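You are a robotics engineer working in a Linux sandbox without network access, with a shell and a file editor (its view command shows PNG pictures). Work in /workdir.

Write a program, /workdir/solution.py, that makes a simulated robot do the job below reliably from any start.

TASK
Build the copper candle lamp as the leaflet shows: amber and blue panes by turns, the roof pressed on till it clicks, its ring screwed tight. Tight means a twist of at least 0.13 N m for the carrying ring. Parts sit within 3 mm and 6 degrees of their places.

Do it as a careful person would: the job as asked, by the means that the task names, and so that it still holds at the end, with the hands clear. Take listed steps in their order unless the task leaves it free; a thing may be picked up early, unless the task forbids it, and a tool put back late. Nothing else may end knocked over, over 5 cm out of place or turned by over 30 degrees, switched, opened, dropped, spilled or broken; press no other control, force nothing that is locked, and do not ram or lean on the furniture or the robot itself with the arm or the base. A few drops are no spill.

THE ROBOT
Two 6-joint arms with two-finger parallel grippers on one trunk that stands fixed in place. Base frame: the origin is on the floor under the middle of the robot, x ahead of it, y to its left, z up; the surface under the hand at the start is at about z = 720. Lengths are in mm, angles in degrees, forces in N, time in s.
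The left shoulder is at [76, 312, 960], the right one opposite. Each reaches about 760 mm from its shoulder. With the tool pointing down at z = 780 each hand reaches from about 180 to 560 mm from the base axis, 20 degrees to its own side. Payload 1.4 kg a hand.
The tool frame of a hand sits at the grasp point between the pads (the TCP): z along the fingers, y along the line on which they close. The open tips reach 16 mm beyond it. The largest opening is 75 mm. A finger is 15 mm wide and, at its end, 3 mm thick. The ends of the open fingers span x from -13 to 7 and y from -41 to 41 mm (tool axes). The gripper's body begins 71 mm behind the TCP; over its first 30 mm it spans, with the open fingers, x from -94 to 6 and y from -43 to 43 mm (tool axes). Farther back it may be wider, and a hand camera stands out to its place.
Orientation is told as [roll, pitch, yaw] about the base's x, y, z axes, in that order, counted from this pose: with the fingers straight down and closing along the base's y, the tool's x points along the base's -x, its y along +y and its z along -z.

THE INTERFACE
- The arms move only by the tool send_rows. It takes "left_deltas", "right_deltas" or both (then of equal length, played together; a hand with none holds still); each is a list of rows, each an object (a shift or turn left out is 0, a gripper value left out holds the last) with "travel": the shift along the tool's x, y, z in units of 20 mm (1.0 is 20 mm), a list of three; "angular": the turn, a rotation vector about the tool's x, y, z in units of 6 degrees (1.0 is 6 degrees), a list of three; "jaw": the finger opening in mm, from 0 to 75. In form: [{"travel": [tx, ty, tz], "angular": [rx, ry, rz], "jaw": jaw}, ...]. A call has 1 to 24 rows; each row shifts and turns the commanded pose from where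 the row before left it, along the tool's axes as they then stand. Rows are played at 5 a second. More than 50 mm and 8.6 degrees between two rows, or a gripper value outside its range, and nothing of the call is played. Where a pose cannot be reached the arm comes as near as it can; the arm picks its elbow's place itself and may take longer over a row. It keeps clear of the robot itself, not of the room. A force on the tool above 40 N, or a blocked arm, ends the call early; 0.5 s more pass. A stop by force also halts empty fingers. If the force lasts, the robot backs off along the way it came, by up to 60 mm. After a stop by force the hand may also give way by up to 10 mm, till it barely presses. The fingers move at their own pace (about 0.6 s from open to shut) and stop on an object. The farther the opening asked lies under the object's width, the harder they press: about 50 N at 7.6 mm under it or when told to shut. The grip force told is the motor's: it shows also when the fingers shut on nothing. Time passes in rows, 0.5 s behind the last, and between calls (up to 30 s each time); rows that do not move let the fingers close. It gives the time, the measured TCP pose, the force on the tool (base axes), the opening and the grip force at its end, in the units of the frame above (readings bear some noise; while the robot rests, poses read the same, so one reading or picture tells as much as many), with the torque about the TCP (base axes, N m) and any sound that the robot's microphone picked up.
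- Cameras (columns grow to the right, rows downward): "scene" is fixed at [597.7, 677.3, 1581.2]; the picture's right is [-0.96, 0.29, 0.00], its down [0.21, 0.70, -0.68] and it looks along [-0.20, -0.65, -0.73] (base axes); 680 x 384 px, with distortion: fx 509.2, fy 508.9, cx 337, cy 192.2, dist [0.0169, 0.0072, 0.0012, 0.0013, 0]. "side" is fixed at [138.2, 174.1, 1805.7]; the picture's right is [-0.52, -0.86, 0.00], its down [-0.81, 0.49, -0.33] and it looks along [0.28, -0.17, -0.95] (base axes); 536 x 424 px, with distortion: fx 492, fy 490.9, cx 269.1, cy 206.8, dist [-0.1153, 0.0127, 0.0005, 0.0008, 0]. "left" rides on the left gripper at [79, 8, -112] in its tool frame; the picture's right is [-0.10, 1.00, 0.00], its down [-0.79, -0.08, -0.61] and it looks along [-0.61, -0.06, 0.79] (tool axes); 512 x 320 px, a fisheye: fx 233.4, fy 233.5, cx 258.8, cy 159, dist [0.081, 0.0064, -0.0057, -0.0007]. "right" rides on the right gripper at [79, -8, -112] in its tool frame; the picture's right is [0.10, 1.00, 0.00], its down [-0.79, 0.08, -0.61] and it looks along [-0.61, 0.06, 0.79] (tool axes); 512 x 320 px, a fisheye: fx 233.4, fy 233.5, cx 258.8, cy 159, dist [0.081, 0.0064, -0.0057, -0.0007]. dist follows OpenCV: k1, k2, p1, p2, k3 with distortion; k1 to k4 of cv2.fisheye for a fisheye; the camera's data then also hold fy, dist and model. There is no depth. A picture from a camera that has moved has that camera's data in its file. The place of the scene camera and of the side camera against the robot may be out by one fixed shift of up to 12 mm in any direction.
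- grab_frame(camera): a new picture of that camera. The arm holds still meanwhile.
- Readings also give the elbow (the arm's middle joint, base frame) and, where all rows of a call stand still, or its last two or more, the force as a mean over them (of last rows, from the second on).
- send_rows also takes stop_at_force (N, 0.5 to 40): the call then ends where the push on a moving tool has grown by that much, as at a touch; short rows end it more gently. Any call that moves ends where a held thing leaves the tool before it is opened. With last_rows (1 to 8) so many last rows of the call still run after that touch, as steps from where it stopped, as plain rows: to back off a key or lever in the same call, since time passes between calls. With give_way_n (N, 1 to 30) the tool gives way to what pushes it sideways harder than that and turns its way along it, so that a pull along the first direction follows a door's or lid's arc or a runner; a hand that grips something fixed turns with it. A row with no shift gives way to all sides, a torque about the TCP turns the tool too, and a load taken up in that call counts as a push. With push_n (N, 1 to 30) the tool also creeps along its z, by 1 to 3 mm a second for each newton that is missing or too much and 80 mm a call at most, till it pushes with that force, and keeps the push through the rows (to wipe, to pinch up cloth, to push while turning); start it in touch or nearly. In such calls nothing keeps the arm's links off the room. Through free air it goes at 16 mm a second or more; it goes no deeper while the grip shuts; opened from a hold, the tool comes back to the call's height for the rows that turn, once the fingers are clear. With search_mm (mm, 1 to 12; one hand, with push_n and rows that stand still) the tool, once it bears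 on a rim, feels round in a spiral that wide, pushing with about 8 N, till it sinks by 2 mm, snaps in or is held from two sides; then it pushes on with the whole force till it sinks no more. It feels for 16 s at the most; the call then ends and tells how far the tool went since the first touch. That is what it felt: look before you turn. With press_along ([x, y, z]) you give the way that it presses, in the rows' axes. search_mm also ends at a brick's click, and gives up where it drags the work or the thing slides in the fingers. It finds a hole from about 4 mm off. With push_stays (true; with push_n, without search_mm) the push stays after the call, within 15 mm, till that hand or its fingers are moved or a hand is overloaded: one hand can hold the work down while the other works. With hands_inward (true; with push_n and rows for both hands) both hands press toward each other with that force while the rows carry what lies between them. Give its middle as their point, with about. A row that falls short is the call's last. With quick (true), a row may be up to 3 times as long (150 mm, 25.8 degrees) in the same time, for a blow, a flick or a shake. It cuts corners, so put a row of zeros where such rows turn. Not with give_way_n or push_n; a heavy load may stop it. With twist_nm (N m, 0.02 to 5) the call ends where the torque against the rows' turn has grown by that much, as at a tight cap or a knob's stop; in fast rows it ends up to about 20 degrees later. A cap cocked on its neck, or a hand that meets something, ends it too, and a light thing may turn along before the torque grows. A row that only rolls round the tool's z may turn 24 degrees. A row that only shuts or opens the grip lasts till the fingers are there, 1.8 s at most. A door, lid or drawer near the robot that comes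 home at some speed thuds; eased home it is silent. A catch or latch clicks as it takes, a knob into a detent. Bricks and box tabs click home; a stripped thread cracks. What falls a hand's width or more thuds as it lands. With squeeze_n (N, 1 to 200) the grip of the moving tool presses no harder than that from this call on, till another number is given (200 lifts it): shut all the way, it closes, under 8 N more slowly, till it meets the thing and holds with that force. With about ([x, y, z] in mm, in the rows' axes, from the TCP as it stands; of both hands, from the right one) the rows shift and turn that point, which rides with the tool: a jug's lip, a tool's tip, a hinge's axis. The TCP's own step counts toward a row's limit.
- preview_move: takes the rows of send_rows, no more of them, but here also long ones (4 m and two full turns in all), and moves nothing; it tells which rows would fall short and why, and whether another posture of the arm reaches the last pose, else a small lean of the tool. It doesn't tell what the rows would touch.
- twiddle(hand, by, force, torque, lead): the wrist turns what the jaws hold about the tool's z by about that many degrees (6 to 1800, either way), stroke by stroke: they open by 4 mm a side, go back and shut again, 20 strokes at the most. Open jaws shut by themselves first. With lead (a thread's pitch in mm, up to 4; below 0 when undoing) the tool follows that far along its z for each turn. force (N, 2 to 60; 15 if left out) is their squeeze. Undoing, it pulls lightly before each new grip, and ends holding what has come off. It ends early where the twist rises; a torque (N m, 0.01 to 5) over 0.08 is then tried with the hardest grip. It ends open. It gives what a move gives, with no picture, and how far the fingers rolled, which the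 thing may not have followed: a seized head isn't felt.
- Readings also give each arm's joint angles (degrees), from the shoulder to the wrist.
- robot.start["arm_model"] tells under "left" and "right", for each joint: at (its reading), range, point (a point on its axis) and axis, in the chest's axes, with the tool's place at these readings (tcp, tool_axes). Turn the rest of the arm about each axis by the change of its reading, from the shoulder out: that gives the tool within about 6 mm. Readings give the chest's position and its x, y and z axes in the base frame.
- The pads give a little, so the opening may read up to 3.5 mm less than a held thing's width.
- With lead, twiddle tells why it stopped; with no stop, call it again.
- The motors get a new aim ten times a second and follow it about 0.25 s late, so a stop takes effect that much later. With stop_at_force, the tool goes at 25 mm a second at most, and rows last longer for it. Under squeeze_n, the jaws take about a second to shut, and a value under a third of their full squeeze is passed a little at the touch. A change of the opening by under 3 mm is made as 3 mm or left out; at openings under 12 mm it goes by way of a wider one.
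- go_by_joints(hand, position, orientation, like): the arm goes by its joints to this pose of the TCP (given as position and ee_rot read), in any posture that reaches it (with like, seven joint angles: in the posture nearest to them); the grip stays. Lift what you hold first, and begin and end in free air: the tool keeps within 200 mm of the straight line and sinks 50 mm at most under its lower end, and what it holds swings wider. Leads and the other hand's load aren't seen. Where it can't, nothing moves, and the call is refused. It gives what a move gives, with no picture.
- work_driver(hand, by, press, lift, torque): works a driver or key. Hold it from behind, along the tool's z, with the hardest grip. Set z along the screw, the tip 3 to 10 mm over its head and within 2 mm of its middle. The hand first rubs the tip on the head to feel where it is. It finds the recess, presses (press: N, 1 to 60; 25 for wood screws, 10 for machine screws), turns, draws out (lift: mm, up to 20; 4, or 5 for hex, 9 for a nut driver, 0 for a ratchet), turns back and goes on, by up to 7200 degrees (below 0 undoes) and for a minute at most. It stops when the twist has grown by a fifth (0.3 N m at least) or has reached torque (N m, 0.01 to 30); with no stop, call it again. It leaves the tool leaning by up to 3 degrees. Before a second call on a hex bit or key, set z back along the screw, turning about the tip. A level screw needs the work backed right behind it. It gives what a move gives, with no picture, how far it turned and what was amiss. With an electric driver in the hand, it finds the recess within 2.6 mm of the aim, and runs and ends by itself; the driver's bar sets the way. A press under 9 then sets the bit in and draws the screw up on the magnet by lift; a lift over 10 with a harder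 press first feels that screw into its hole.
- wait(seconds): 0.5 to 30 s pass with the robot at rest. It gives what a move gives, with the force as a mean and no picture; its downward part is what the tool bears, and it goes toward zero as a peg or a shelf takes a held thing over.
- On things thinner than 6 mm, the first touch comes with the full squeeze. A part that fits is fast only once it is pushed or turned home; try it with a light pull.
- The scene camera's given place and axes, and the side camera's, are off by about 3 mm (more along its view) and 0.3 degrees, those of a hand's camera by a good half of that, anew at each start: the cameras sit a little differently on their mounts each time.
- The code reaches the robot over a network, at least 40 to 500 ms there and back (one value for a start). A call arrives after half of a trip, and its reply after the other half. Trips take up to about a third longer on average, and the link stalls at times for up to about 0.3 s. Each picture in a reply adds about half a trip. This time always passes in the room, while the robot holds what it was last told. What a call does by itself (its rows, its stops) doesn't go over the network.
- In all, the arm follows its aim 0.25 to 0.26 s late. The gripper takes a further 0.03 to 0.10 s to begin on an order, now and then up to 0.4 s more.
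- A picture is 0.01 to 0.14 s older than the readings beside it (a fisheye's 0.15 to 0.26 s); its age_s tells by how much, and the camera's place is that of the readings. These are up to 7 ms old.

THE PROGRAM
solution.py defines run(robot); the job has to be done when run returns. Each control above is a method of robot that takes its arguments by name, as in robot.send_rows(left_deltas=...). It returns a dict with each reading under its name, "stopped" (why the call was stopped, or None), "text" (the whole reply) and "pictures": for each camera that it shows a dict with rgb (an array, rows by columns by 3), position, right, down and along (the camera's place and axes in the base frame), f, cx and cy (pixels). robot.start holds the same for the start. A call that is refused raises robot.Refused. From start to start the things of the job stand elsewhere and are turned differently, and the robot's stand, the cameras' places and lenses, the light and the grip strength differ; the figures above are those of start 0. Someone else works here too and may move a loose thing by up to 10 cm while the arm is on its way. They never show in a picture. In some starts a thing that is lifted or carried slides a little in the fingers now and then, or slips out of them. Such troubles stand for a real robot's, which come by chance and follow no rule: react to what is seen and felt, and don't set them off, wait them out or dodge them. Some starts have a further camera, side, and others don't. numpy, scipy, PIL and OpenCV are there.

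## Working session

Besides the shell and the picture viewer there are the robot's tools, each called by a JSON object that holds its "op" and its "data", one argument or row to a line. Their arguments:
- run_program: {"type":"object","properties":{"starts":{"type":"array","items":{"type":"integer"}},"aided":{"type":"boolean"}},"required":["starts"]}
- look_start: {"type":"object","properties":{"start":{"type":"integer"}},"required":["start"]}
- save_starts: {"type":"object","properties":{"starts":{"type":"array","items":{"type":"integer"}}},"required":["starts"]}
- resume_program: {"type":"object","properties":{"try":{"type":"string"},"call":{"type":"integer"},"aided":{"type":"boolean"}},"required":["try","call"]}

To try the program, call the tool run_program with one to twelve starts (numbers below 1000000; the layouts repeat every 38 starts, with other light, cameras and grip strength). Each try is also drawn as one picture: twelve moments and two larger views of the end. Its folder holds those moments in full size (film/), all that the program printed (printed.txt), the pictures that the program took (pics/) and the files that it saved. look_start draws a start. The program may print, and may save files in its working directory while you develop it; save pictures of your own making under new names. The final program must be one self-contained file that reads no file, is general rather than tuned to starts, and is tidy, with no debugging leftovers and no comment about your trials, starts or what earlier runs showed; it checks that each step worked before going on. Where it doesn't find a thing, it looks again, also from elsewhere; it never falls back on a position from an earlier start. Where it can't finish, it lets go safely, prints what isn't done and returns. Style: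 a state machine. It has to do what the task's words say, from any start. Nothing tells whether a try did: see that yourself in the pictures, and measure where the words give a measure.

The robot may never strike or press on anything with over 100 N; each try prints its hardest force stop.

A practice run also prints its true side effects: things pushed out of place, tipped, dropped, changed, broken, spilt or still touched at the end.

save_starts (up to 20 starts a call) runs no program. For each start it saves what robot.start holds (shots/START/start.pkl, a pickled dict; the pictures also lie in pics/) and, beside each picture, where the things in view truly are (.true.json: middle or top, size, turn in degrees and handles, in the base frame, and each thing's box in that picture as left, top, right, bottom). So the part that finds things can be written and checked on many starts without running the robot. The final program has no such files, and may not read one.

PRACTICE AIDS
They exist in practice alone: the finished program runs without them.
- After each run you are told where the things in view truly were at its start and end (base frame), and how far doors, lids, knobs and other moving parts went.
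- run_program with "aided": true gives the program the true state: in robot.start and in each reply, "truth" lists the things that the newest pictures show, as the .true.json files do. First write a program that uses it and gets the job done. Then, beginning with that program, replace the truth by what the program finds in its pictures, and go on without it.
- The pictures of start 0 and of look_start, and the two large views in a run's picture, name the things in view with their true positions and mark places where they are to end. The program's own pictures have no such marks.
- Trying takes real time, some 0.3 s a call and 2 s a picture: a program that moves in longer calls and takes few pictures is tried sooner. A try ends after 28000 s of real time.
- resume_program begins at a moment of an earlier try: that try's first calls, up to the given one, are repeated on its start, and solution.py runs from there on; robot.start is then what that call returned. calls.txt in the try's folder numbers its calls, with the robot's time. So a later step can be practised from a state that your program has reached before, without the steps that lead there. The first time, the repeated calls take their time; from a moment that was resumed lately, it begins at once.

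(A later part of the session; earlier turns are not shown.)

{"op": "run_program", "data": {
  "starts": [170,171,172,173,174,175,176,177,178,179,180,184]
}}

```text
start 170: the program ran to its end; ended at 796 s after 558 calls; force stops 0; side effects: none; picture: runs/067_start170/film.png
truly, at the start (base frame, mm): copper frame middle [498.0, 34.0, 780.0], turned 1.0 degrees; candle holder middle [388.0, -97.0, 743.0], turned 106.0 degrees; short candle middle [405.0, 244.0, 750.0], turned -30.0 degrees; amber pane middle [457.0, 265.0, 777.0], turned -91.0 degrees; blue pane middle [457.0, 179.0, 777.0], turned -91.0 degrees; amber pane middle [507.0, 179.0, 777.0], turned -91.0 degrees; blue pane middle [507.0, 265.0, 777.0], turned -91.0 degrees; amber pane middle [557.0, 264.0, 777.0], turned -91.0 degrees; blue pane middle [557.0, 178.0, 777.0], turned -91.0 degrees; copper roof middle [509.0, -261.0, 765.0], turned -83.0 degrees; carrying ring middle [351.0, -250.0, 728.0], turned -156.0 degrees; pane rack middle [507.0, 222.0, 732.0], turned -91.0 degrees; button peg middle [390.0, 490.0, 748.0], turned 180.0 degrees; cedar rail middle [495.0, 490.0, 801.0], turned -90.0 degrees; button peg middle [440.0, 490.0, 748.0], turned 180.0 degrees; cedar rail middle [555.0, 490.0, 801.0], turned -90.0 degrees
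truly, at the end (base frame, mm): copper frame middle [383.0, 64.0, 780.0], turned -22.0 degrees; candle holder middle [383.0, 64.0, 756.0], turned 102.0 degrees; short candle middle [384.0, 64.0, 791.0], turned -86.0 degrees; amber pane middle [363.0, 13.0, 789.0], turned 158.0 degrees; blue pane middle [403.0, 114.0, 789.0], turned 158.0 degrees; amber pane middle [349.0, 107.0, 789.0], turned -142.0 degrees; blue pane middle [330.0, 56.0, 789.0], turned -82.0 degrees; amber pane middle [436.0, 72.0, 789.0], turned -82.0 degrees; blue pane middle [416.0, 21.0, 789.0], turned -142.0 degrees; copper roof middle [383.0, 64.0, 877.0], turned -82.0 degrees; carrying ring middle [383.0, 64.0, 940.0], turned 158.0 degrees; button peg middle [390.0, 490.0, 748.0], turned 180.0 degrees; cedar rail middle [495.0, 490.0, 801.0], turned -90.0 degrees; button peg middle [440.0, 490.0, 748.0], turned 180.0 degrees; rail rack middle [475.0, 490.0, 733.0], turned -90.0 degrees; cedar rail middle [555.0, 490.0, 801.0], turned -90.0 degrees
The lamp is built.

start 171: the program ran to its end; ended at 806 s after 554 calls; force stops 0; side effects: none; picture: runs/067_start171/film.png
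truly, at the start (base frame, mm): copper frame middle [567.0, -8.0, 780.0], turned 129.0 degrees; candle holder middle [425.0, -82.0, 743.0], turned -75.0 degrees; short candle middle [407.0, 198.0, 750.0], turned 17.0 degrees; amber pane middle [487.0, 281.0, 777.0], turned -57.0 degrees; blue pane middle [534.0, 208.0, 777.0], turned -57.0 degrees; amber pane middle [576.0, 236.0, 777.0], turned -57.0 degrees; blue pane middle [529.0, 308.0, 777.0], turned -57.0 degrees; amber pane middle [571.0, 335.0, 777.0], turned -57.0 degrees; blue pane middle [618.0, 263.0, 777.0], turned -57.0 degrees; copper roof middle [596.0, -257.0, 765.0], turned 96.0 degrees; carrying ring middle [420.0, -302.0, 728.0], turned -77.0 degrees; button peg middle [490.0, 540.0, 748.0], turned 180.0 degrees; button peg middle [540.0, 540.0, 748.0], turned 180.0 degrees; cedar rail middle [595.0, 540.0, 801.0], turned -90.0 degrees; rail rack middle [575.0, 540.0, 733.0], turned -90.0 degrees
truly, at the end (base frame, mm): copper frame middle [432.0, 62.0, 780.0], turned 103.0 degrees; candle holder middle [433.0, 61.0, 756.0], turned -74.0 degrees; short candle middle [433.0, 61.0, 791.0], turned -24.0 degrees; amber pane middle [416.0, 10.0, 789.0], turned 163.0 degrees; blue pane middle [448.0, 114.0, 789.0], turned 163.0 degrees; amber pane middle [395.0, 101.0, 789.0], turned -137.0 degrees; blue pane middle [380.0, 49.0, 789.0], turned -77.0 degrees; amber pane middle [485.0, 73.0, 789.0], turned -77.0 degrees; blue pane middle [469.0, 22.0, 789.0], turned -137.0 degrees; copper roof middle [432.0, 62.0, 877.0], turned 103.0 degrees; carrying ring middle [432.0, 62.0, 940.0], turned -27.0 degrees; button peg middle [490.0, 540.0, 748.0], turned 180.0 degrees; pane rack middle [552.0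, 272.0, 732.0], turned -57.0 degrees; button peg middle [540.0, 540.0, 748.0], turned 180.0 degrees; cedar rail middle [595.0, 540.0, 801.0], turned -90.0 degrees; rail rack middle [575.0, 540.0, 733.0], turned -90.0 degrees
The lamp is built.

start 172: the program ran to its end; ended at 1031 s after 533 calls; force stops 0; side effects: none; picture: runs/067_start172/film.png
truly, at the start (base frame, mm): copper frame middle [516.0, 0.0, 780.0], turned -86.0 degrees; candle holder middle [354.0, -42.0, 743.0], turned -175.0 degrees; short candle middle [407.0, -22.0, 750.0], turned 139.0 degrees; amber pane middle [407.0, 283.0, 777.0], turned -80.0 degrees; blue pane middle [422.0, 198.0, 777.0], turned -80.0 degrees; amber pane middle [471.0, 207.0, 777.0], turned -80.0 degrees; blue pane middle [456.0, 292.0, 777.0], turned -80.0 degrees; amber pane middle [505.0, 301.0, 777.0], turned -80.0 degrees; blue pane middle [520.0, 216.0, 777.0], turned -80.0 degrees; copper roof middle [616.0, -252.0, 765.0], turned -52.0 degrees; carrying ring middle [427.0, -261.0, 728.0], turned -138.0 degrees; pane rack middle [463.0, 250.0, 732.0], turned -80.0 degrees; button peg middle [440.0, 490.0, 748.0], turned 180.0 degrees; cedar rail middle [545.0, 490.0, 801.0], turned -90.0 degrees; button peg middle [490.0, 490.0, 748.0], turned 180.0 degrees; rail rack middle [525.0, 490.0, 733.0], turned -90.0 degrees
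truly, at the end (base frame, mm): copper frame middle [392.0, 54.0, 780.0], turned -92.0 degrees; candle holder middle [392.0, 54.0, 756.0], turned 156.0 degrees; short candle middle [393.0, 54.0, 791.0], turned 100.0 degrees; amber pane middle [338.0, 56.0, 789.0], turned -92.0 degrees; blue pane middle [367.0, 102.0, 789.0], turned -152.0 degrees; amber pane middle [418.0, 6.0, 789.0], turned -152.0 degrees; blue pane middle [447.0, 53.0, 789.0], turned -92.0 degrees; amber pane middle [421.0, 100.0, 789.0], turned 148.0 degrees; blue pane middle [364.0, 8.0, 789.0], turned 148.0 degrees; copper roof middle [392.0, 54.0, 877.0], turned -32.0 degrees; carrying ring middle [392.0, 54.0, 940.0], turned -32.0 degrees; button peg middle [440.0, 490.0, 748.0], turned 180.0 degrees; button peg middle [490.0, 490.0, 748.0], turned 180.0 degrees; cedar rail middle [545.0, 490.0, 801.0], turned -90.0 degrees; pane rack middle [463.0, 250.0, 732.0], turned -80.0 degrees; rail rack middle [525.0, 490.0, 733.0], turned -90.0 degrees
The lamp is built.

start 173: the program ran to its end; ended at 861 s after 544 calls; force stops 0; side effects: none; picture: runs/067_start173/film.png
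truly, at the start (base frame, mm): copper frame middle [527.0, -32.0, 780.0], turned -95.0 degrees; candle holder middle [387.0, -136.0, 743.0], turned -72.0 degrees; short candle middle [401.0, 58.0, 750.0], turned 53.0 degrees; amber pane middle [478.0, 244.0, 777.0], turned -93.0 degrees; blue pane middle [474.0, 158.0, 777.0], turned -93.0 degrees; amber pane middle [524.0, 155.0, 777.0], turned -93.0 degrees; blue pane middle [528.0, 241.0, 777.0], turned -93.0 degrees; amber pane middle [578.0, 239.0, 777.0], turned -93.0 degrees; blue pane middle [574.0, 153.0, 777.0], turned -93.0 degrees; copper roof middle [561.0, -250.0, 765.0], turned -88.0 degrees; carrying ring middle [438.0, -254.0, 728.0], turned 16.0 degrees; button peg middle [440.0, 440.0, 748.0], turned 180.0 degrees; button peg middle [490.0, 440.0, 748.0], turned 180.0 degrees; cedar rail middle [545.0, 440.0, 801.0], turned -90.0 degrees; drilled stile middle [390.0, 700.0, 738.0], turned -90.0 degrees; rail rack middle [525.0, 440.0, 733.0], turned -90.0 degrees
truly, at the end (base frame, mm): copper frame middle [383.0, 46.0, 780.0], turned -83.0 degrees; candle holder middle [383.0, 45.0, 756.0], turned -36.0 degrees; short candle middle [383.0, 45.0, 791.0], turned 72.0 degrees; amber pane middle [403.0, 96.0, 789.0], turned 157.0 degrees; blue pane middle [362.0, -4.0, 789.0], turned 157.0 degrees; amber pane middle [329.0, 39.0, 789.0], turned -83.0 degrees; blue pane middle [436.0, 53.0, 789.0], turned -83.0 degrees; amber pane middle [416.0, 3.0, 789.0], turned -143.0 degrees; blue pane middle [350.0, 89.0, 789.0], turned -143.0 degrees; copper roof middle [383.0, 46.0, 877.0], turned -23.0 degrees; carrying ring middle [383.0, 46.0, 940.0], turned -31.0 degrees; button peg middle [440.0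, 440.0, 748.0], turned 180.0 degrees; button peg middle [490.0, 440.0, 748.0], turned 180.0 degrees; cedar rail middle [545.0, 440.0, 801.0], turned -90.0 degrees; rail rack middle [525.0, 440.0, 733.0], turned -90.0 degrees; cedar rail middle [605.0, 440.0, 801.0], turned -90.0 degrees
The lamp is built.

start 174: the program ran to its end; ended at 821 s after 587 calls; force stops 0; side effects: none; picture: runs/067_start174/film.png
truly, at the start (base frame, mm): copper frame middle [484.0, -9.0, 780.0], turned 63.0 degrees; candle holder middle [397.0, -363.0, 743.0], turned -129.0 degrees; short candle middle [344.0, 102.0, 750.0], turned -116.0 degrees; amber pane middle [445.0, 254.0, 777.0], turned -90.0 degrees; blue pane middle [444.0, 168.0, 777.0], turned -90.0 degrees; amber pane middle [494.0, 167.0, 777.0], turned -90.0 degrees; blue pane middle [495.0, 253.0, 777.0], turned -90.0 degrees; amber pane middle [545.0, 253.0, 777.0], turned -90.0 degrees; blue pane middle [544.0, 167.0, 777.0], turned -90.0 degrees; copper roof middle [501.0, -210.0, 765.0], turned -89.0 degrees; carrying ring middle [317.0, -237.0, 728.0], turned 142.0 degrees; pane rack middle [495.0, 210.0, 732.0], turned -90.0 degrees; button peg middle [390.0, 490.0, 748.0], turned 180.0 degrees; cedar rail middle [495.0, 490.0, 801.0], turned -90.0 degrees; button peg middle [440.0, 490.0, 748.0], turned 180.0 degrees; cedar rail middle [555.0, 490.0, 801.0], turned -90.0 degrees
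truly, at the end (base frame, mm): copper frame middle [375.0, 37.0, 780.0], turned 33.0 degrees; candle holder middle [375.0, 37.0, 756.0], turned -122.0 degrees; short candle middle [375.0, 37.0, 791.0], turned -149.0 degrees; amber pane middle [321.0, 34.0, 789.0], turned -87.0 degrees; blue pane middle [345.0, 82.0, 789.0], turned -147.0 degrees; amber pane middle [399.0, 86.0, 789.0], turned 154.0 degrees; blue pane middle [429.0, 41.0, 789.0], turned -86.0 degrees; amber pane middle [405.0, -8.0, 789.0], turned -146.0 degrees; blue pane middle [352.0, -11.0, 789.0], turned 154.0 degrees; copper roof middle [375.0, 37.0, 877.0], turned -87.0 degrees; carrying ring middle [375.0, 37.0, 940.0], turned 153.0 degrees; button peg middle [390.0, 490.0, 748.0], turned 180.0 degrees; cedar rail middle [495.0, 490.0, 801.0], turned -90.0 degrees; button peg middle [440.0, 490.0, 748.0], turned 180.0 degrees; rail rack middle [475.0, 490.0, 733.0], turned -90.0 degrees; cedar rail middle [555.0, 490.0, 801.0], turned -90.0 degrees
The lamp is built.

start 175: the program ran to its end; ended at 992 s after 558 calls; force stops 0; side effects: none; picture: runs/067_start175/film.png
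truly, at the start (base frame, mm): copper frame middle [468.0, -20.0, 780.0], turned -178.0 degrees; candle holder middle [546.0, -158.0, 743.0], turned -4.0 degrees; short candle middle [347.0, -50.0, 750.0], turned 102.0 degrees; amber pane middle [390.0, 231.0, 777.0], turned -104.0 degrees; blue pane middle [369.0, 148.0, 777.0], turned -104.0 degrees; amber pane middle [417.0, 135.0, 777.0], turned -104.0 degrees; blue pane middle [438.0, 219.0, 777.0], turned -104.0 degrees; amber pane middle [487.0, 207.0, 777.0], turned -104.0 degrees; blue pane middle [466.0, 123.0, 777.0], turned -104.0 degrees; copper roof middle [512.0, -279.0, 765.0], turned -94.0 degrees; carrying ring middle [332.0, -152.0, 728.0], turned -100.0 degrees; pane rack middle [428.0, 177.0, 732.0], turned -104.0 degrees; button peg middle [390.0, 440.0, 748.0], turned 180.0 degrees; button peg middle [440.0, 440.0, 748.0], turned 180.0 degrees; cedar rail middle [495.0, 440.0, 801.0], turned -90.0 degrees; rail rack middle [475.0, 440.0, 733.0], turned -90.0 degrees
truly, at the end (base frame, mm): copper frame middle [343.0, 10.0, 780.0], turned 151.0 degrees; candle holder middle [344.0, 10.0, 756.0], turned -95.0 degrees; short candle middle [344.0, 10.0, 791.0], turned 4.0 degrees; amber pane middle [289.0, 9.0, 789.0], turned -89.0 degrees; blue pane middle [316.0, 56.0, 789.0], turned -149.0 degrees; amber pane middle [371.0, -36.0, 789.0], turned -149.0 degrees; blue pane middle [397.0, 11.0, 789.0], turned -89.0 degrees; amber pane middle [369.0, 57.0, 789.0], turned 151.0 degrees; blue pane middle [317.0, -37.0, 789.0], turned 151.0 degrees; copper roof middle [343.0, 10.0, 877.0], turned -89.0 degrees; carrying ring middle [343.0, 10.0, 940.0], turned -28.0 degrees; button peg middle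 [390.0, 440.0, 748.0], turned 180.0 degrees; cedar rail middle [495.0, 440.0, 801.0], turned -90.0 degrees; button peg middle [440.0, 440.0, 748.0], turned 180.0 degrees; rail rack middle [475.0, 440.0, 733.0], turned -90.0 degrees; cedar rail middle [555.0, 440.0, 801.0], turned -90.0 degrees
Setback: the blue pane 2 is not where it was
Setback: the frame is not where it was
Setback: the frame is not where it was
Setback: the frame is not where it was
The lamp is built.

start 176: the program ran to its end; ended at 883 s after 563 calls; force stops 0; side effects: none; picture: runs/067_start176/film.png
truly, at the start (base frame, mm): copper frame middle [421.0, -50.0, 780.0], turned -131.0 degrees; candle holder middle [488.0, -284.0, 743.0], turned 18.0 degrees; short candle middle [390.0, 109.0, 750.0], turned -58.0 degrees; amber pane middle [473.0, 227.0, 777.0], turned -95.0 degrees; blue pane middle [466.0, 141.0, 777.0], turned -95.0 degrees; amber pane middle [516.0, 137.0, 777.0], turned -95.0 degrees; blue pane middle [523.0, 223.0, 777.0], turned -95.0 degrees; amber pane middle [573.0, 219.0, 777.0], turned -95.0 degrees; blue pane middle [566.0, 133.0, 777.0], turned -95.0 degrees; copper roof middle [629.0, -280.0, 765.0], turned 88.0 degrees; carrying ring middle [493.0, -388.0, 728.0], turned -61.0 degrees; button peg middle [440.0, 440.0, 748.0], turned 180.0 degrees; button peg middle [490.0, 440.0, 748.0], turned 180.0 degrees; cedar rail middle [545.0, 440.0, 801.0], turned -90.0 degrees; drilled stile middle [390.0, 700.0, 738.0], turned -90.0 degrees; rail rack middle [525.0, 440.0, 733.0], turned -90.0 degrees
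truly, at the end (base frame, mm): copper frame middle [383.0, 18.0, 780.0], turned -151.0 degrees; candle holder middle [383.0, 18.0, 756.0], turned 15.0 degrees; short candle middle [383.0, 18.0, 791.0], turned -84.0 degrees; amber pane middle [329.0, 18.0, 789.0], turned -91.0 degrees; blue pane middle [355.0, -28.0, 789.0], turned 149.0 degrees; amber pane middle [410.0, 64.0, 789.0], turned 149.0 degrees; blue pane middle [437.0, 18.0, 789.0], turned -91.0 degrees; amber pane middle [410.0, -29.0, 789.0], turned -151.0 degrees; blue pane middle [356.0, 65.0, 789.0], turned -151.0 degrees; copper roof middle [383.0, 18.0, 877.0], turned 89.0 degrees; carrying ring middle [383.0, 18.0, 940.0], turned -31.0 degrees; button peg middle [440.0, 440.0, 748.0], turned 180.0 degrees; button peg middle [490.0, 440.0, 748.0], turned 180.0 degrees; cedar rail middle [545.0, 440.0, 801.0], turned -90.0 degrees; rail rack middle [525.0, 440.0, 733.0], turned -90.0 degrees; cedar rail middle [605.0, 440.0, 801.0], turned -90.0 degrees
Setback: the amber pane 2 does not show as it was held
The lamp is built.

start 177: the program ran to its end; ended at 1038 s after 539 calls; force stops 0; side effects: none; picture: runs/067_start177/film.png
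truly, at the start (base frame, mm): copper frame middle [455.0, 48.0, 780.0], turned 24.0 degrees; candle holder middle [602.0, -49.0, 743.0], turned -127.0 degrees; short candle middle [299.0, 228.0, 750.0], turned -161.0 degrees; amber pane middle [420.0, 375.0, 777.0], turned -104.0 degrees; blue pane middle [400.0, 291.0, 777.0], turned -104.0 degrees; amber pane middle [449.0, 279.0, 777.0], turned -104.0 degrees; blue pane middle [469.0, 363.0, 777.0], turned -104.0 degrees; amber pane middle [518.0, 351.0, 777.0], turned -104.0 degrees; blue pane middle [497.0, 267.0, 777.0], turned -104.0 degrees; copper roof middle [544.0, -236.0, 765.0], turned 5.0 degrees; carrying ring middle [390.0, -175.0, 728.0], turned 1.0 degrees; button peg middle [390.0, 590.0, 748.0], turned 180.0 degrees; button peg middle [440.0, 590.0, 748.0], turned 180.0 degrees; cedar rail middle [495.0, 590.0, 801.0], turned -90.0 degrees; rail rack middle [475.0, 590.0, 733.0], turned -90.0 degrees; cedar rail middle [555.0, 590.0, 801.0], turned -90.0 degrees
truly, at the end (base frame, mm): copper frame middle [382.0, 79.0, 780.0], turned -21.0 degrees; candle holder middle [383.0, 80.0, 756.0], turned -157.0 degrees; short candle middle [383.0, 80.0, 791.0], turned -157.0 degrees; amber pane middle [348.0, 121.0, 789.0], turned -141.0 degrees; blue pane middle [328.0, 71.0, 789.0], turned -81.0 degrees; amber pane middle [363.0, 29.0, 789.0], turned 159.0 degrees; blue pane middle [416.0, 37.0, 789.0], turned -141.0 degrees; amber pane middle [436.0, 88.0, 789.0], turned -81.0 degrees; blue pane middle [401.0, 130.0, 789.0], turned 159.0 degrees; copper roof middle [382.0, 79.0, 877.0], turned 39.0 degrees; carrying ring middle [382.0, 79.0, 940.0], turned -21.0 degrees; pane rack middle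 [459.0, 321.0, 732.0], turned -104.0 degrees; button peg middle [390.0, 590.0, 748.0], turned 180.0 degrees; cedar rail middle [495.0, 590.0, 801.0], turned -90.0 degrees; button peg middle [440.0, 590.0, 748.0], turned 180.0 degrees; rail rack middle [475.0, 590.0, 733.0], turned -90.0 degrees
The lamp is built.

start 178: the program ran to its end; ended at 955 s after 578 calls; force stops 0; side effects: none; picture: runs/067_start178/film.png
truly, at the start (base frame, mm): copper frame middle [506.0, 14.0, 780.0], turned -84.0 degrees; candle holder middle [321.0, -2.0, 743.0], turned -9.0 degrees; short candle middle [320.0, 118.0, 750.0], turned -141.0 degrees; amber pane middle [462.0, 277.0, 777.0], turned -109.0 degrees; blue pane middle [433.0, 196.0, 777.0], turned -109.0 degrees; amber pane middle [481.0, 179.0, 777.0], turned -109.0 degrees; blue pane middle [509.0, 260.0, 777.0], turned -109.0 degrees; amber pane middle [556.0, 244.0, 777.0], turned -109.0 degrees; blue pane middle [528.0, 163.0, 777.0], turned -109.0 degrees; copper roof middle [477.0, -313.0, 765.0], turned 157.0 degrees; carrying ring middle [484.0, -126.0, 728.0], turned 177.0 degrees; button peg middle [390.0, 490.0, 748.0], turned 180.0 degrees; button peg middle [440.0, 490.0, 748.0], turned 180.0 degrees; cedar rail middle [495.0, 490.0, 801.0], turned -90.0 degrees; rail rack middle [475.0, 490.0, 733.0], turned -90.0 degrees; drilled stile middle [340.0, 750.0, 738.0], turned -90.0 degrees
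truly, at the end (base frame, mm): copper frame middle [364.0, 66.0, 780.0], turned -81.0 degrees; candle holder middle [364.0, 65.0, 756.0], turned -12.0 degrees; short candle middle [364.0, 65.0, 791.0], turned -129.0 degrees; amber pane middle [418.0, 73.0, 789.0], turned -81.0 degrees; blue pane middle [311.0, 57.0, 789.0], turned -81.0 degrees; amber pane middle [345.0, 15.0, 789.0], turned 159.0 degrees; blue pane middle [398.0, 24.0, 789.0], turned -141.0 degrees; amber pane middle [330.0, 108.0, 789.0], turned -141.0 degrees; blue pane middle [384.0, 116.0, 789.0], turned 159.0 degrees; copper roof middle [364.0, 66.0, 877.0], turned -141.0 degrees; carrying ring middle [364.0, 66.0, 940.0], turned 159.0 degrees; button peg middle [390.0, 490.0, 748.0], turned 180.0 degrees; button peg middle [440.0, 490.0, 748.0], turned 180.0 degrees; cedar rail middle [495.0, 490.0, 801.0], turned -90.0 degrees; rail rack middle [475.0, 490.0, 733.0], turned -90.0 degrees; cedar rail middle [555.0, 490.0, 801.0], turned -90.0 degrees
Setback: the amber pane 3 has slipped out of the fingers
Setback: the roof has slipped out of the fingers
The lamp is built.

start 179: the program ran to its end; ended at 1091 s after 637 calls; force stops 0; side effects: none; picture: runs/067_start179/film.png
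truly, at the start (base frame, mm): copper frame middle [486.0, 77.0, 780.0], turned 1.0 degrees; candle holder middle [390.0, -161.0, 743.0], turned 160.0 degrees; short candle middle [358.0, 219.0, 750.0], turned 76.0 degrees; amber pane middle [470.0, 321.0, 777.0], turned -89.0 degrees; blue pane middle [472.0, 235.0, 777.0], turned -89.0 degrees; amber pane middle [522.0, 236.0, 777.0], turned -89.0 degrees; blue pane middle [520.0, 322.0, 777.0], turned -89.0 degrees; amber pane middle [570.0, 323.0, 777.0], turned -89.0 degrees; blue pane middle [572.0, 237.0, 777.0], turned -89.0 degrees; copper roof middle [514.0, -211.0, 765.0], turned -95.0 degrees; carrying ring middle [452.0, -64.0, 728.0], turned -48.0 degrees; pane rack middle [521.0, 279.0, 732.0], turned -89.0 degrees; button peg middle [390.0, 540.0, 748.0], turned 180.0 degrees; button peg middle [440.0, 540.0, 748.0], turned 180.0 degrees; cedar rail middle [495.0, 540.0, 801.0], turned -90.0 degrees; rail rack middle [475.0, 540.0, 733.0], turned -90.0 degrees
truly, at the end (base frame, mm): copper frame middle [398.0, 80.0, 780.0], turned -21.0 degrees; candle holder middle [398.0, 80.0, 756.0], turned 174.0 degrees; short candle middle [398.0, 80.0, 791.0], turned 38.0 degrees; amber pane middle [417.0, 130.0, 789.0], turned 160.0 degrees; blue pane middle [364.0, 121.0, 789.0], turned -140.0 degrees; amber pane middle [433.0, 38.0, 789.0], turned -140.0 degrees; blue pane middle [380.0, 29.0, 789.0], turned 159.0 degrees; amber pane middle [345.0, 71.0, 789.0], turned -80.0 degrees; blue pane middle [452.0, 89.0, 789.0], turned -81.0 degrees; copper roof middle [398.0, 80.0, 877.0], turned -21.0 degrees; carrying ring middle [398.0, 80.0, 940.0], turned -10.0 degrees; button peg middle [390.0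, 540.0, 748.0], turned 180.0 degrees; cedar rail middle [495.0, 540.0, 801.0], turned -90.0 degrees; button peg middle [440.0, 540.0, 748.0], turned 180.0 degrees; rail rack middle [475.0, 540.0, 733.0], turned -90.0 degrees; pane rack middle [521.0, 279.0, 732.0], turned -89.0 degrees
Setback: the amber pane 3 has slipped out of the fingers
Setback: the blue pane 1 has slipped out of the fingers
The lamp is built.

start 180: the program ran to its end; ended at 866 s after 564 calls; force stops 0; side effects: none; picture: runs/067_start180/film.png
truly, at the start (base frame, mm): copper frame middle [431.0, -26.0, 780.0], turned -134.0 degrees; candle holder middle [359.0, -195.0, 743.0], turned -33.0 degrees; short candle middle [505.0, 132.0, 750.0], turned 18.0 degrees; amber pane middle [412.0, 357.0, 777.0], turned -118.0 degrees; blue pane middle [371.0, 282.0, 777.0], turned -118.0 degrees; amber pane middle [415.0, 258.0, 777.0], turned -118.0 degrees; blue pane middle [456.0, 334.0, 777.0], turned -118.0 degrees; amber pane middle [500.0, 310.0, 777.0], turned -118.0 degrees; blue pane middle [459.0, 234.0, 777.0], turned -118.0 degrees; copper roof middle [668.0, -203.0, 765.0], turned 97.0 degrees; carrying ring middle [444.0, -214.0, 728.0], turned 43.0 degrees; pane rack middle [436.0, 296.0, 732.0], turned -118.0 degrees; candle lamp leaflet middle [662.0, 154.0, 853.0], turned -93.0 degrees; button peg middle [440.0, 540.0, 748.0], turned 180.0 degrees; cedar rail middle [545.0, 540.0, 801.0], turned -90.0 degrees; button peg middle [490.0, 540.0, 748.0], turned 180.0 degrees
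truly, at the end (base frame, mm): copper frame middle [436.0, -32.0, 780.0], turned -157.0 degrees; candle holder middle [436.0, -31.0, 756.0], turned -34.0 degrees; short candle middle [435.0, -32.0, 791.0], turned -23.0 degrees; amber pane middle [458.0, -81.0, 789.0], turned -156.0 degrees; blue pane middle [490.0, -37.0, 789.0], turned -97.0 degrees; amber pane middle [468.0, 12.0, 789.0], turned 144.0 degrees; blue pane middle [414.0, 18.0, 789.0], turned -156.0 degrees; amber pane middle [382.0, -26.0, 789.0], turned -96.0 degrees; blue pane middle [404.0, -76.0, 789.0], turned 143.0 degrees; copper roof middle [436.0, -32.0, 877.0], turned 144.0 degrees; carrying ring middle [436.0, -32.0, 940.0], turned 153.0 degrees; pane rack middle [436.0, 296.0, 732.0], turned -118.0 degrees; button peg middle [440.0, 540.0, 748.0], turned 180.0 degrees; button peg middle [490.0, 540.0, 748.0], turned 180.0 degrees; cedar rail middle [545.0, 540.0, 801.0], turned -90.0 degrees; rail rack middle [525.0, 540.0, 733.0], turned -90.0 degrees
The lamp is built.

start 184: the program ran to its end; ended at 913 s after 557 calls; force stops 0; side effects: none; picture: runs/067_start184/film.png
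truly, at the start (base frame, mm): copper frame middle [452.0, -39.0, 780.0], turned -89.0 degrees; candle holder middle [349.0, -200.0, 743.0], turned -2.0 degrees; short candle middle [385.0, 88.0, 750.0], turned -62.0 degrees; amber pane middle [433.0, 265.0, 777.0], turned -95.0 degrees; blue pane middle [424.0, 179.0, 777.0], turned -95.0 degrees; amber pane middle [474.0, 174.0, 777.0], turned -95.0 degrees; blue pane middle [482.0, 260.0, 777.0], turned -95.0 degrees; amber pane middle [532.0, 255.0, 777.0], turned -95.0 degrees; blue pane middle [524.0, 169.0, 777.0], turned -95.0 degrees; copper roof middle [504.0, -226.0, 765.0], turned -82.0 degrees; carrying ring middle [309.0, -23.0, 728.0], turned 87.0 degrees; pane rack middle [478.0, 217.0, 732.0], turned -95.0 degrees; button peg middle [390.0, 490.0, 748.0], turned 180.0 degrees; cedar rail middle [495.0, 490.0, 801.0], turned -90.0 degrees; button peg middle [440.0, 490.0, 748.0], turned 180.0 degrees; rail rack middle [475.0, 490.0, 733.0], turned -90.0 degrees
truly, at the end (base frame, mm): copper frame middle [472.0, 21.0, 780.0], turned -77.0 degrees; candle holder middle [472.0, 20.0, 756.0], turned 98.0 degrees; short candle middle [472.0, 20.0, 791.0], turned -43.0 degrees; amber pane middle [509.0, -19.0, 789.0], turned -137.0 degrees; blue pane middle [435.0, 60.0, 789.0], turned -137.0 degrees; amber pane middle [420.0, 8.0, 789.0], turned -77.0 degrees; blue pane middle [525.0, 33.0, 789.0], turned -77.0 degrees; amber pane middle [487.0, 72.0, 789.0], turned 163.0 degrees; blue pane middle [456.0, -31.0, 789.0], turned 163.0 degrees; copper roof middle [472.0, 21.0, 877.0], turned -16.0 degrees; carrying ring middle [472.0, 21.0, 940.0], turned 164.0 degrees; button peg middle [390.0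, 490.0, 748.0], turned 180.0 degrees; cedar rail middle [495.0, 490.0, 801.0], turned -90.0 degrees; button peg middle [440.0, 490.0, 748.0], turned 180.0 degrees; cedar rail middle [555.0, 490.0, 801.0], turned -90.0 degrees; rail rack middle [475.0, 490.0, 733.0], turned -90.0 degrees
Setback: the amber pane 2 has slipped out of the fingers
The lamp is built.
```

```bash
cd /workdir; ls runs/067_start175 runs/067_start175/film; ls runs/067_start175/pics | wc -l; head -5 runs/067_start175/calls.txt
cat > tmp/check067.py <<'E'
import numpy as np
ends = {
170: ((383,64,-22),(383,64),(384,64),[('a',363,13,158),('b',403,114,158),('a',349,107,-142),('b',330,56,-82),('a',436,72,-82),('b',416,21,-142)],(383,64,-82)),
171: ((432,62,103),(433,61),(433,61),[('a',416,10,163),('b',448,114,163),('a',395,101,-137),('b',380,49,-77),('a',485,73,-77),('b',469,22,-137)],(432,62,103)),
172: ((392,54,-92),(392,54),(393,54),[('a',338,56,-92),('b',367,102,-152),('a',418,6,-152),('b',447,53,-92),('a',421,100,148),('b',364,8,148)],(392,54,-32)),
173: ((383,46,-83),(383,45),(383,45),[('a',403,96,157),('b',362,-4,157),('a',329,39,-83),('b',436,53,-83),('a',416,3,-143),('b',350,89,-143)],(383,46,-23)),
174: ((375,37,33),(375,37),(375,37),[('a',321,34,-87),('b',345,82,-147),('a',399,86,154),('b',429,41,-86),('a',405,-8,-146),('b',352,-11,154)],(375,37,-87)),
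175: ((343,10,151),(344,10),(344,10),[('a',289,9,-89),('b',316,56,-149),('a',371,-36,-149),('b',397,11,-89),('a',369,57,151),('b',317,-37,151)],(343,10,-89)),
176: ((383,18,-151),(383,18),(383,18),[('a',329,18,-91),('b',355,-28,149),('a',410,64,149),('b',437,18,-91),('a',410,-29,-151),('b',356,65,-151)],(383,18,89)),
177: ((382,79,-21),(383,80),(383,80),[('a',348,121,-141),('b',328,71,-81),('a',363,29,159),('b',416,37,-141),('a',436,88,-81),('b',401,130,159)],(382,79,39)),
178: ((364,66,-81),(364,65),(364,65),[('a',418,73,-81),('b',311,57,-81),('a',345,15,159),('b',398,24,-141),('a',330,108,-141),('b',384,116,159)],(364,66,-141)),
179: ((398,80,-21),(398,80),(398,80),[('a',417,130,160),('b',364,121,-140),('a',433,38,-140),('b',380,29,159),('a',345,71,-80),('b',452,89,-81)],(398,80,-21)),
180: ((436,-32,-157),(436,-31),(435,-32),[('a',458,-81,-156),('b',490,-37,-97),('a',468,12,144),('b',414,18,-156),('a',382,-26,-96),('b',404,-76,143)],(436,-32,144)),
184: ((472,21,-77),(472,20),(472,20),[('a',509,-19,-137),('b',435,60,-137),('a',420,8,-77),('b',525,33,-77),('a',487,72,163),('b',456,-31,163)],(472,21,-16)),
}
for n,(f,h,c,ps,r) in ends.items():
    order={}; err=0
    for col,x,y,yaw in ps:
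        b=np.degrees(np.arctan2(y-f[1],x-f[0]))-f[2]-30
        k=round(b/60)%6; order[k]=col
        a=np.radians(f[2]+30+60*k)
        err=max(err,np.hypot(x-f[0]-53.8*np.cos(a),y-f[1]-53.8*np.sin(a)))
    print(n,''.join(order.get(k,'-') for k in range(6)),'pane off %.1f'%err,'holder %.1f candle %.1f'%(np.hypot(h[0]-f[0],h[1]-f[1]),np.hypot(c[0]-f[0],c[1]-f[1])),'roof turn',(r[2]-f[2]+30)%60-30)
E
python tmp/check067.py
```

```text
runs/067_start175:
calls.txt
film
film.png
pics
printed.txt
solution.py

runs/067_start175/film:
00_0s.png
01_41s.png
02_82s.png
03_114s.png
04_165s.png
05_235s.png
06_324s.png
07_449s.png
08_626s.png
09_747s.png
10_880s.png
11_992s.png
406
1 2.5 s send_rows
2 4.2 s send_rows
3 4.5 s grab_frame
4 6.7 s send_rows
5 7.0 s grab_frame
170 ababab pane off 1.1 holder 0.0 candle 1.0 roof turn 0
171 ababab pane off 1.2 holder 1.4 candle 1.4 roof turn 0
172 ababab pane off 1.5 holder 0.0 candle 1.0 roof turn 0
173 ababab pane off 1.1 holder 1.0 candle 1.0 roof turn 0
174 ababab pane off 1.4 holder 0.0 candle 0.0 roof turn 0
175 ababab pane off 0.7 holder 1.0 candle 1.0 roof turn 0
176 bababa pane off 1.0 holder 0.0 candle 0.0 roof turn 0
177 ababab pane off 1.0 holder 1.4 candle 1.4 roof turn 0
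178 bababa pane off 1.7 holder 1.0 candle 1.0 roof turn 0
179 bababa pane off 1.5 holder 0.0 candle 0.0 roof turn 0
180 bababa pane off 1.7 holder 1.0 candle 1.0 roof turn 1
184 ababab pane off 1.0 holder 1.0 candle 1.0 roof turn 1
```

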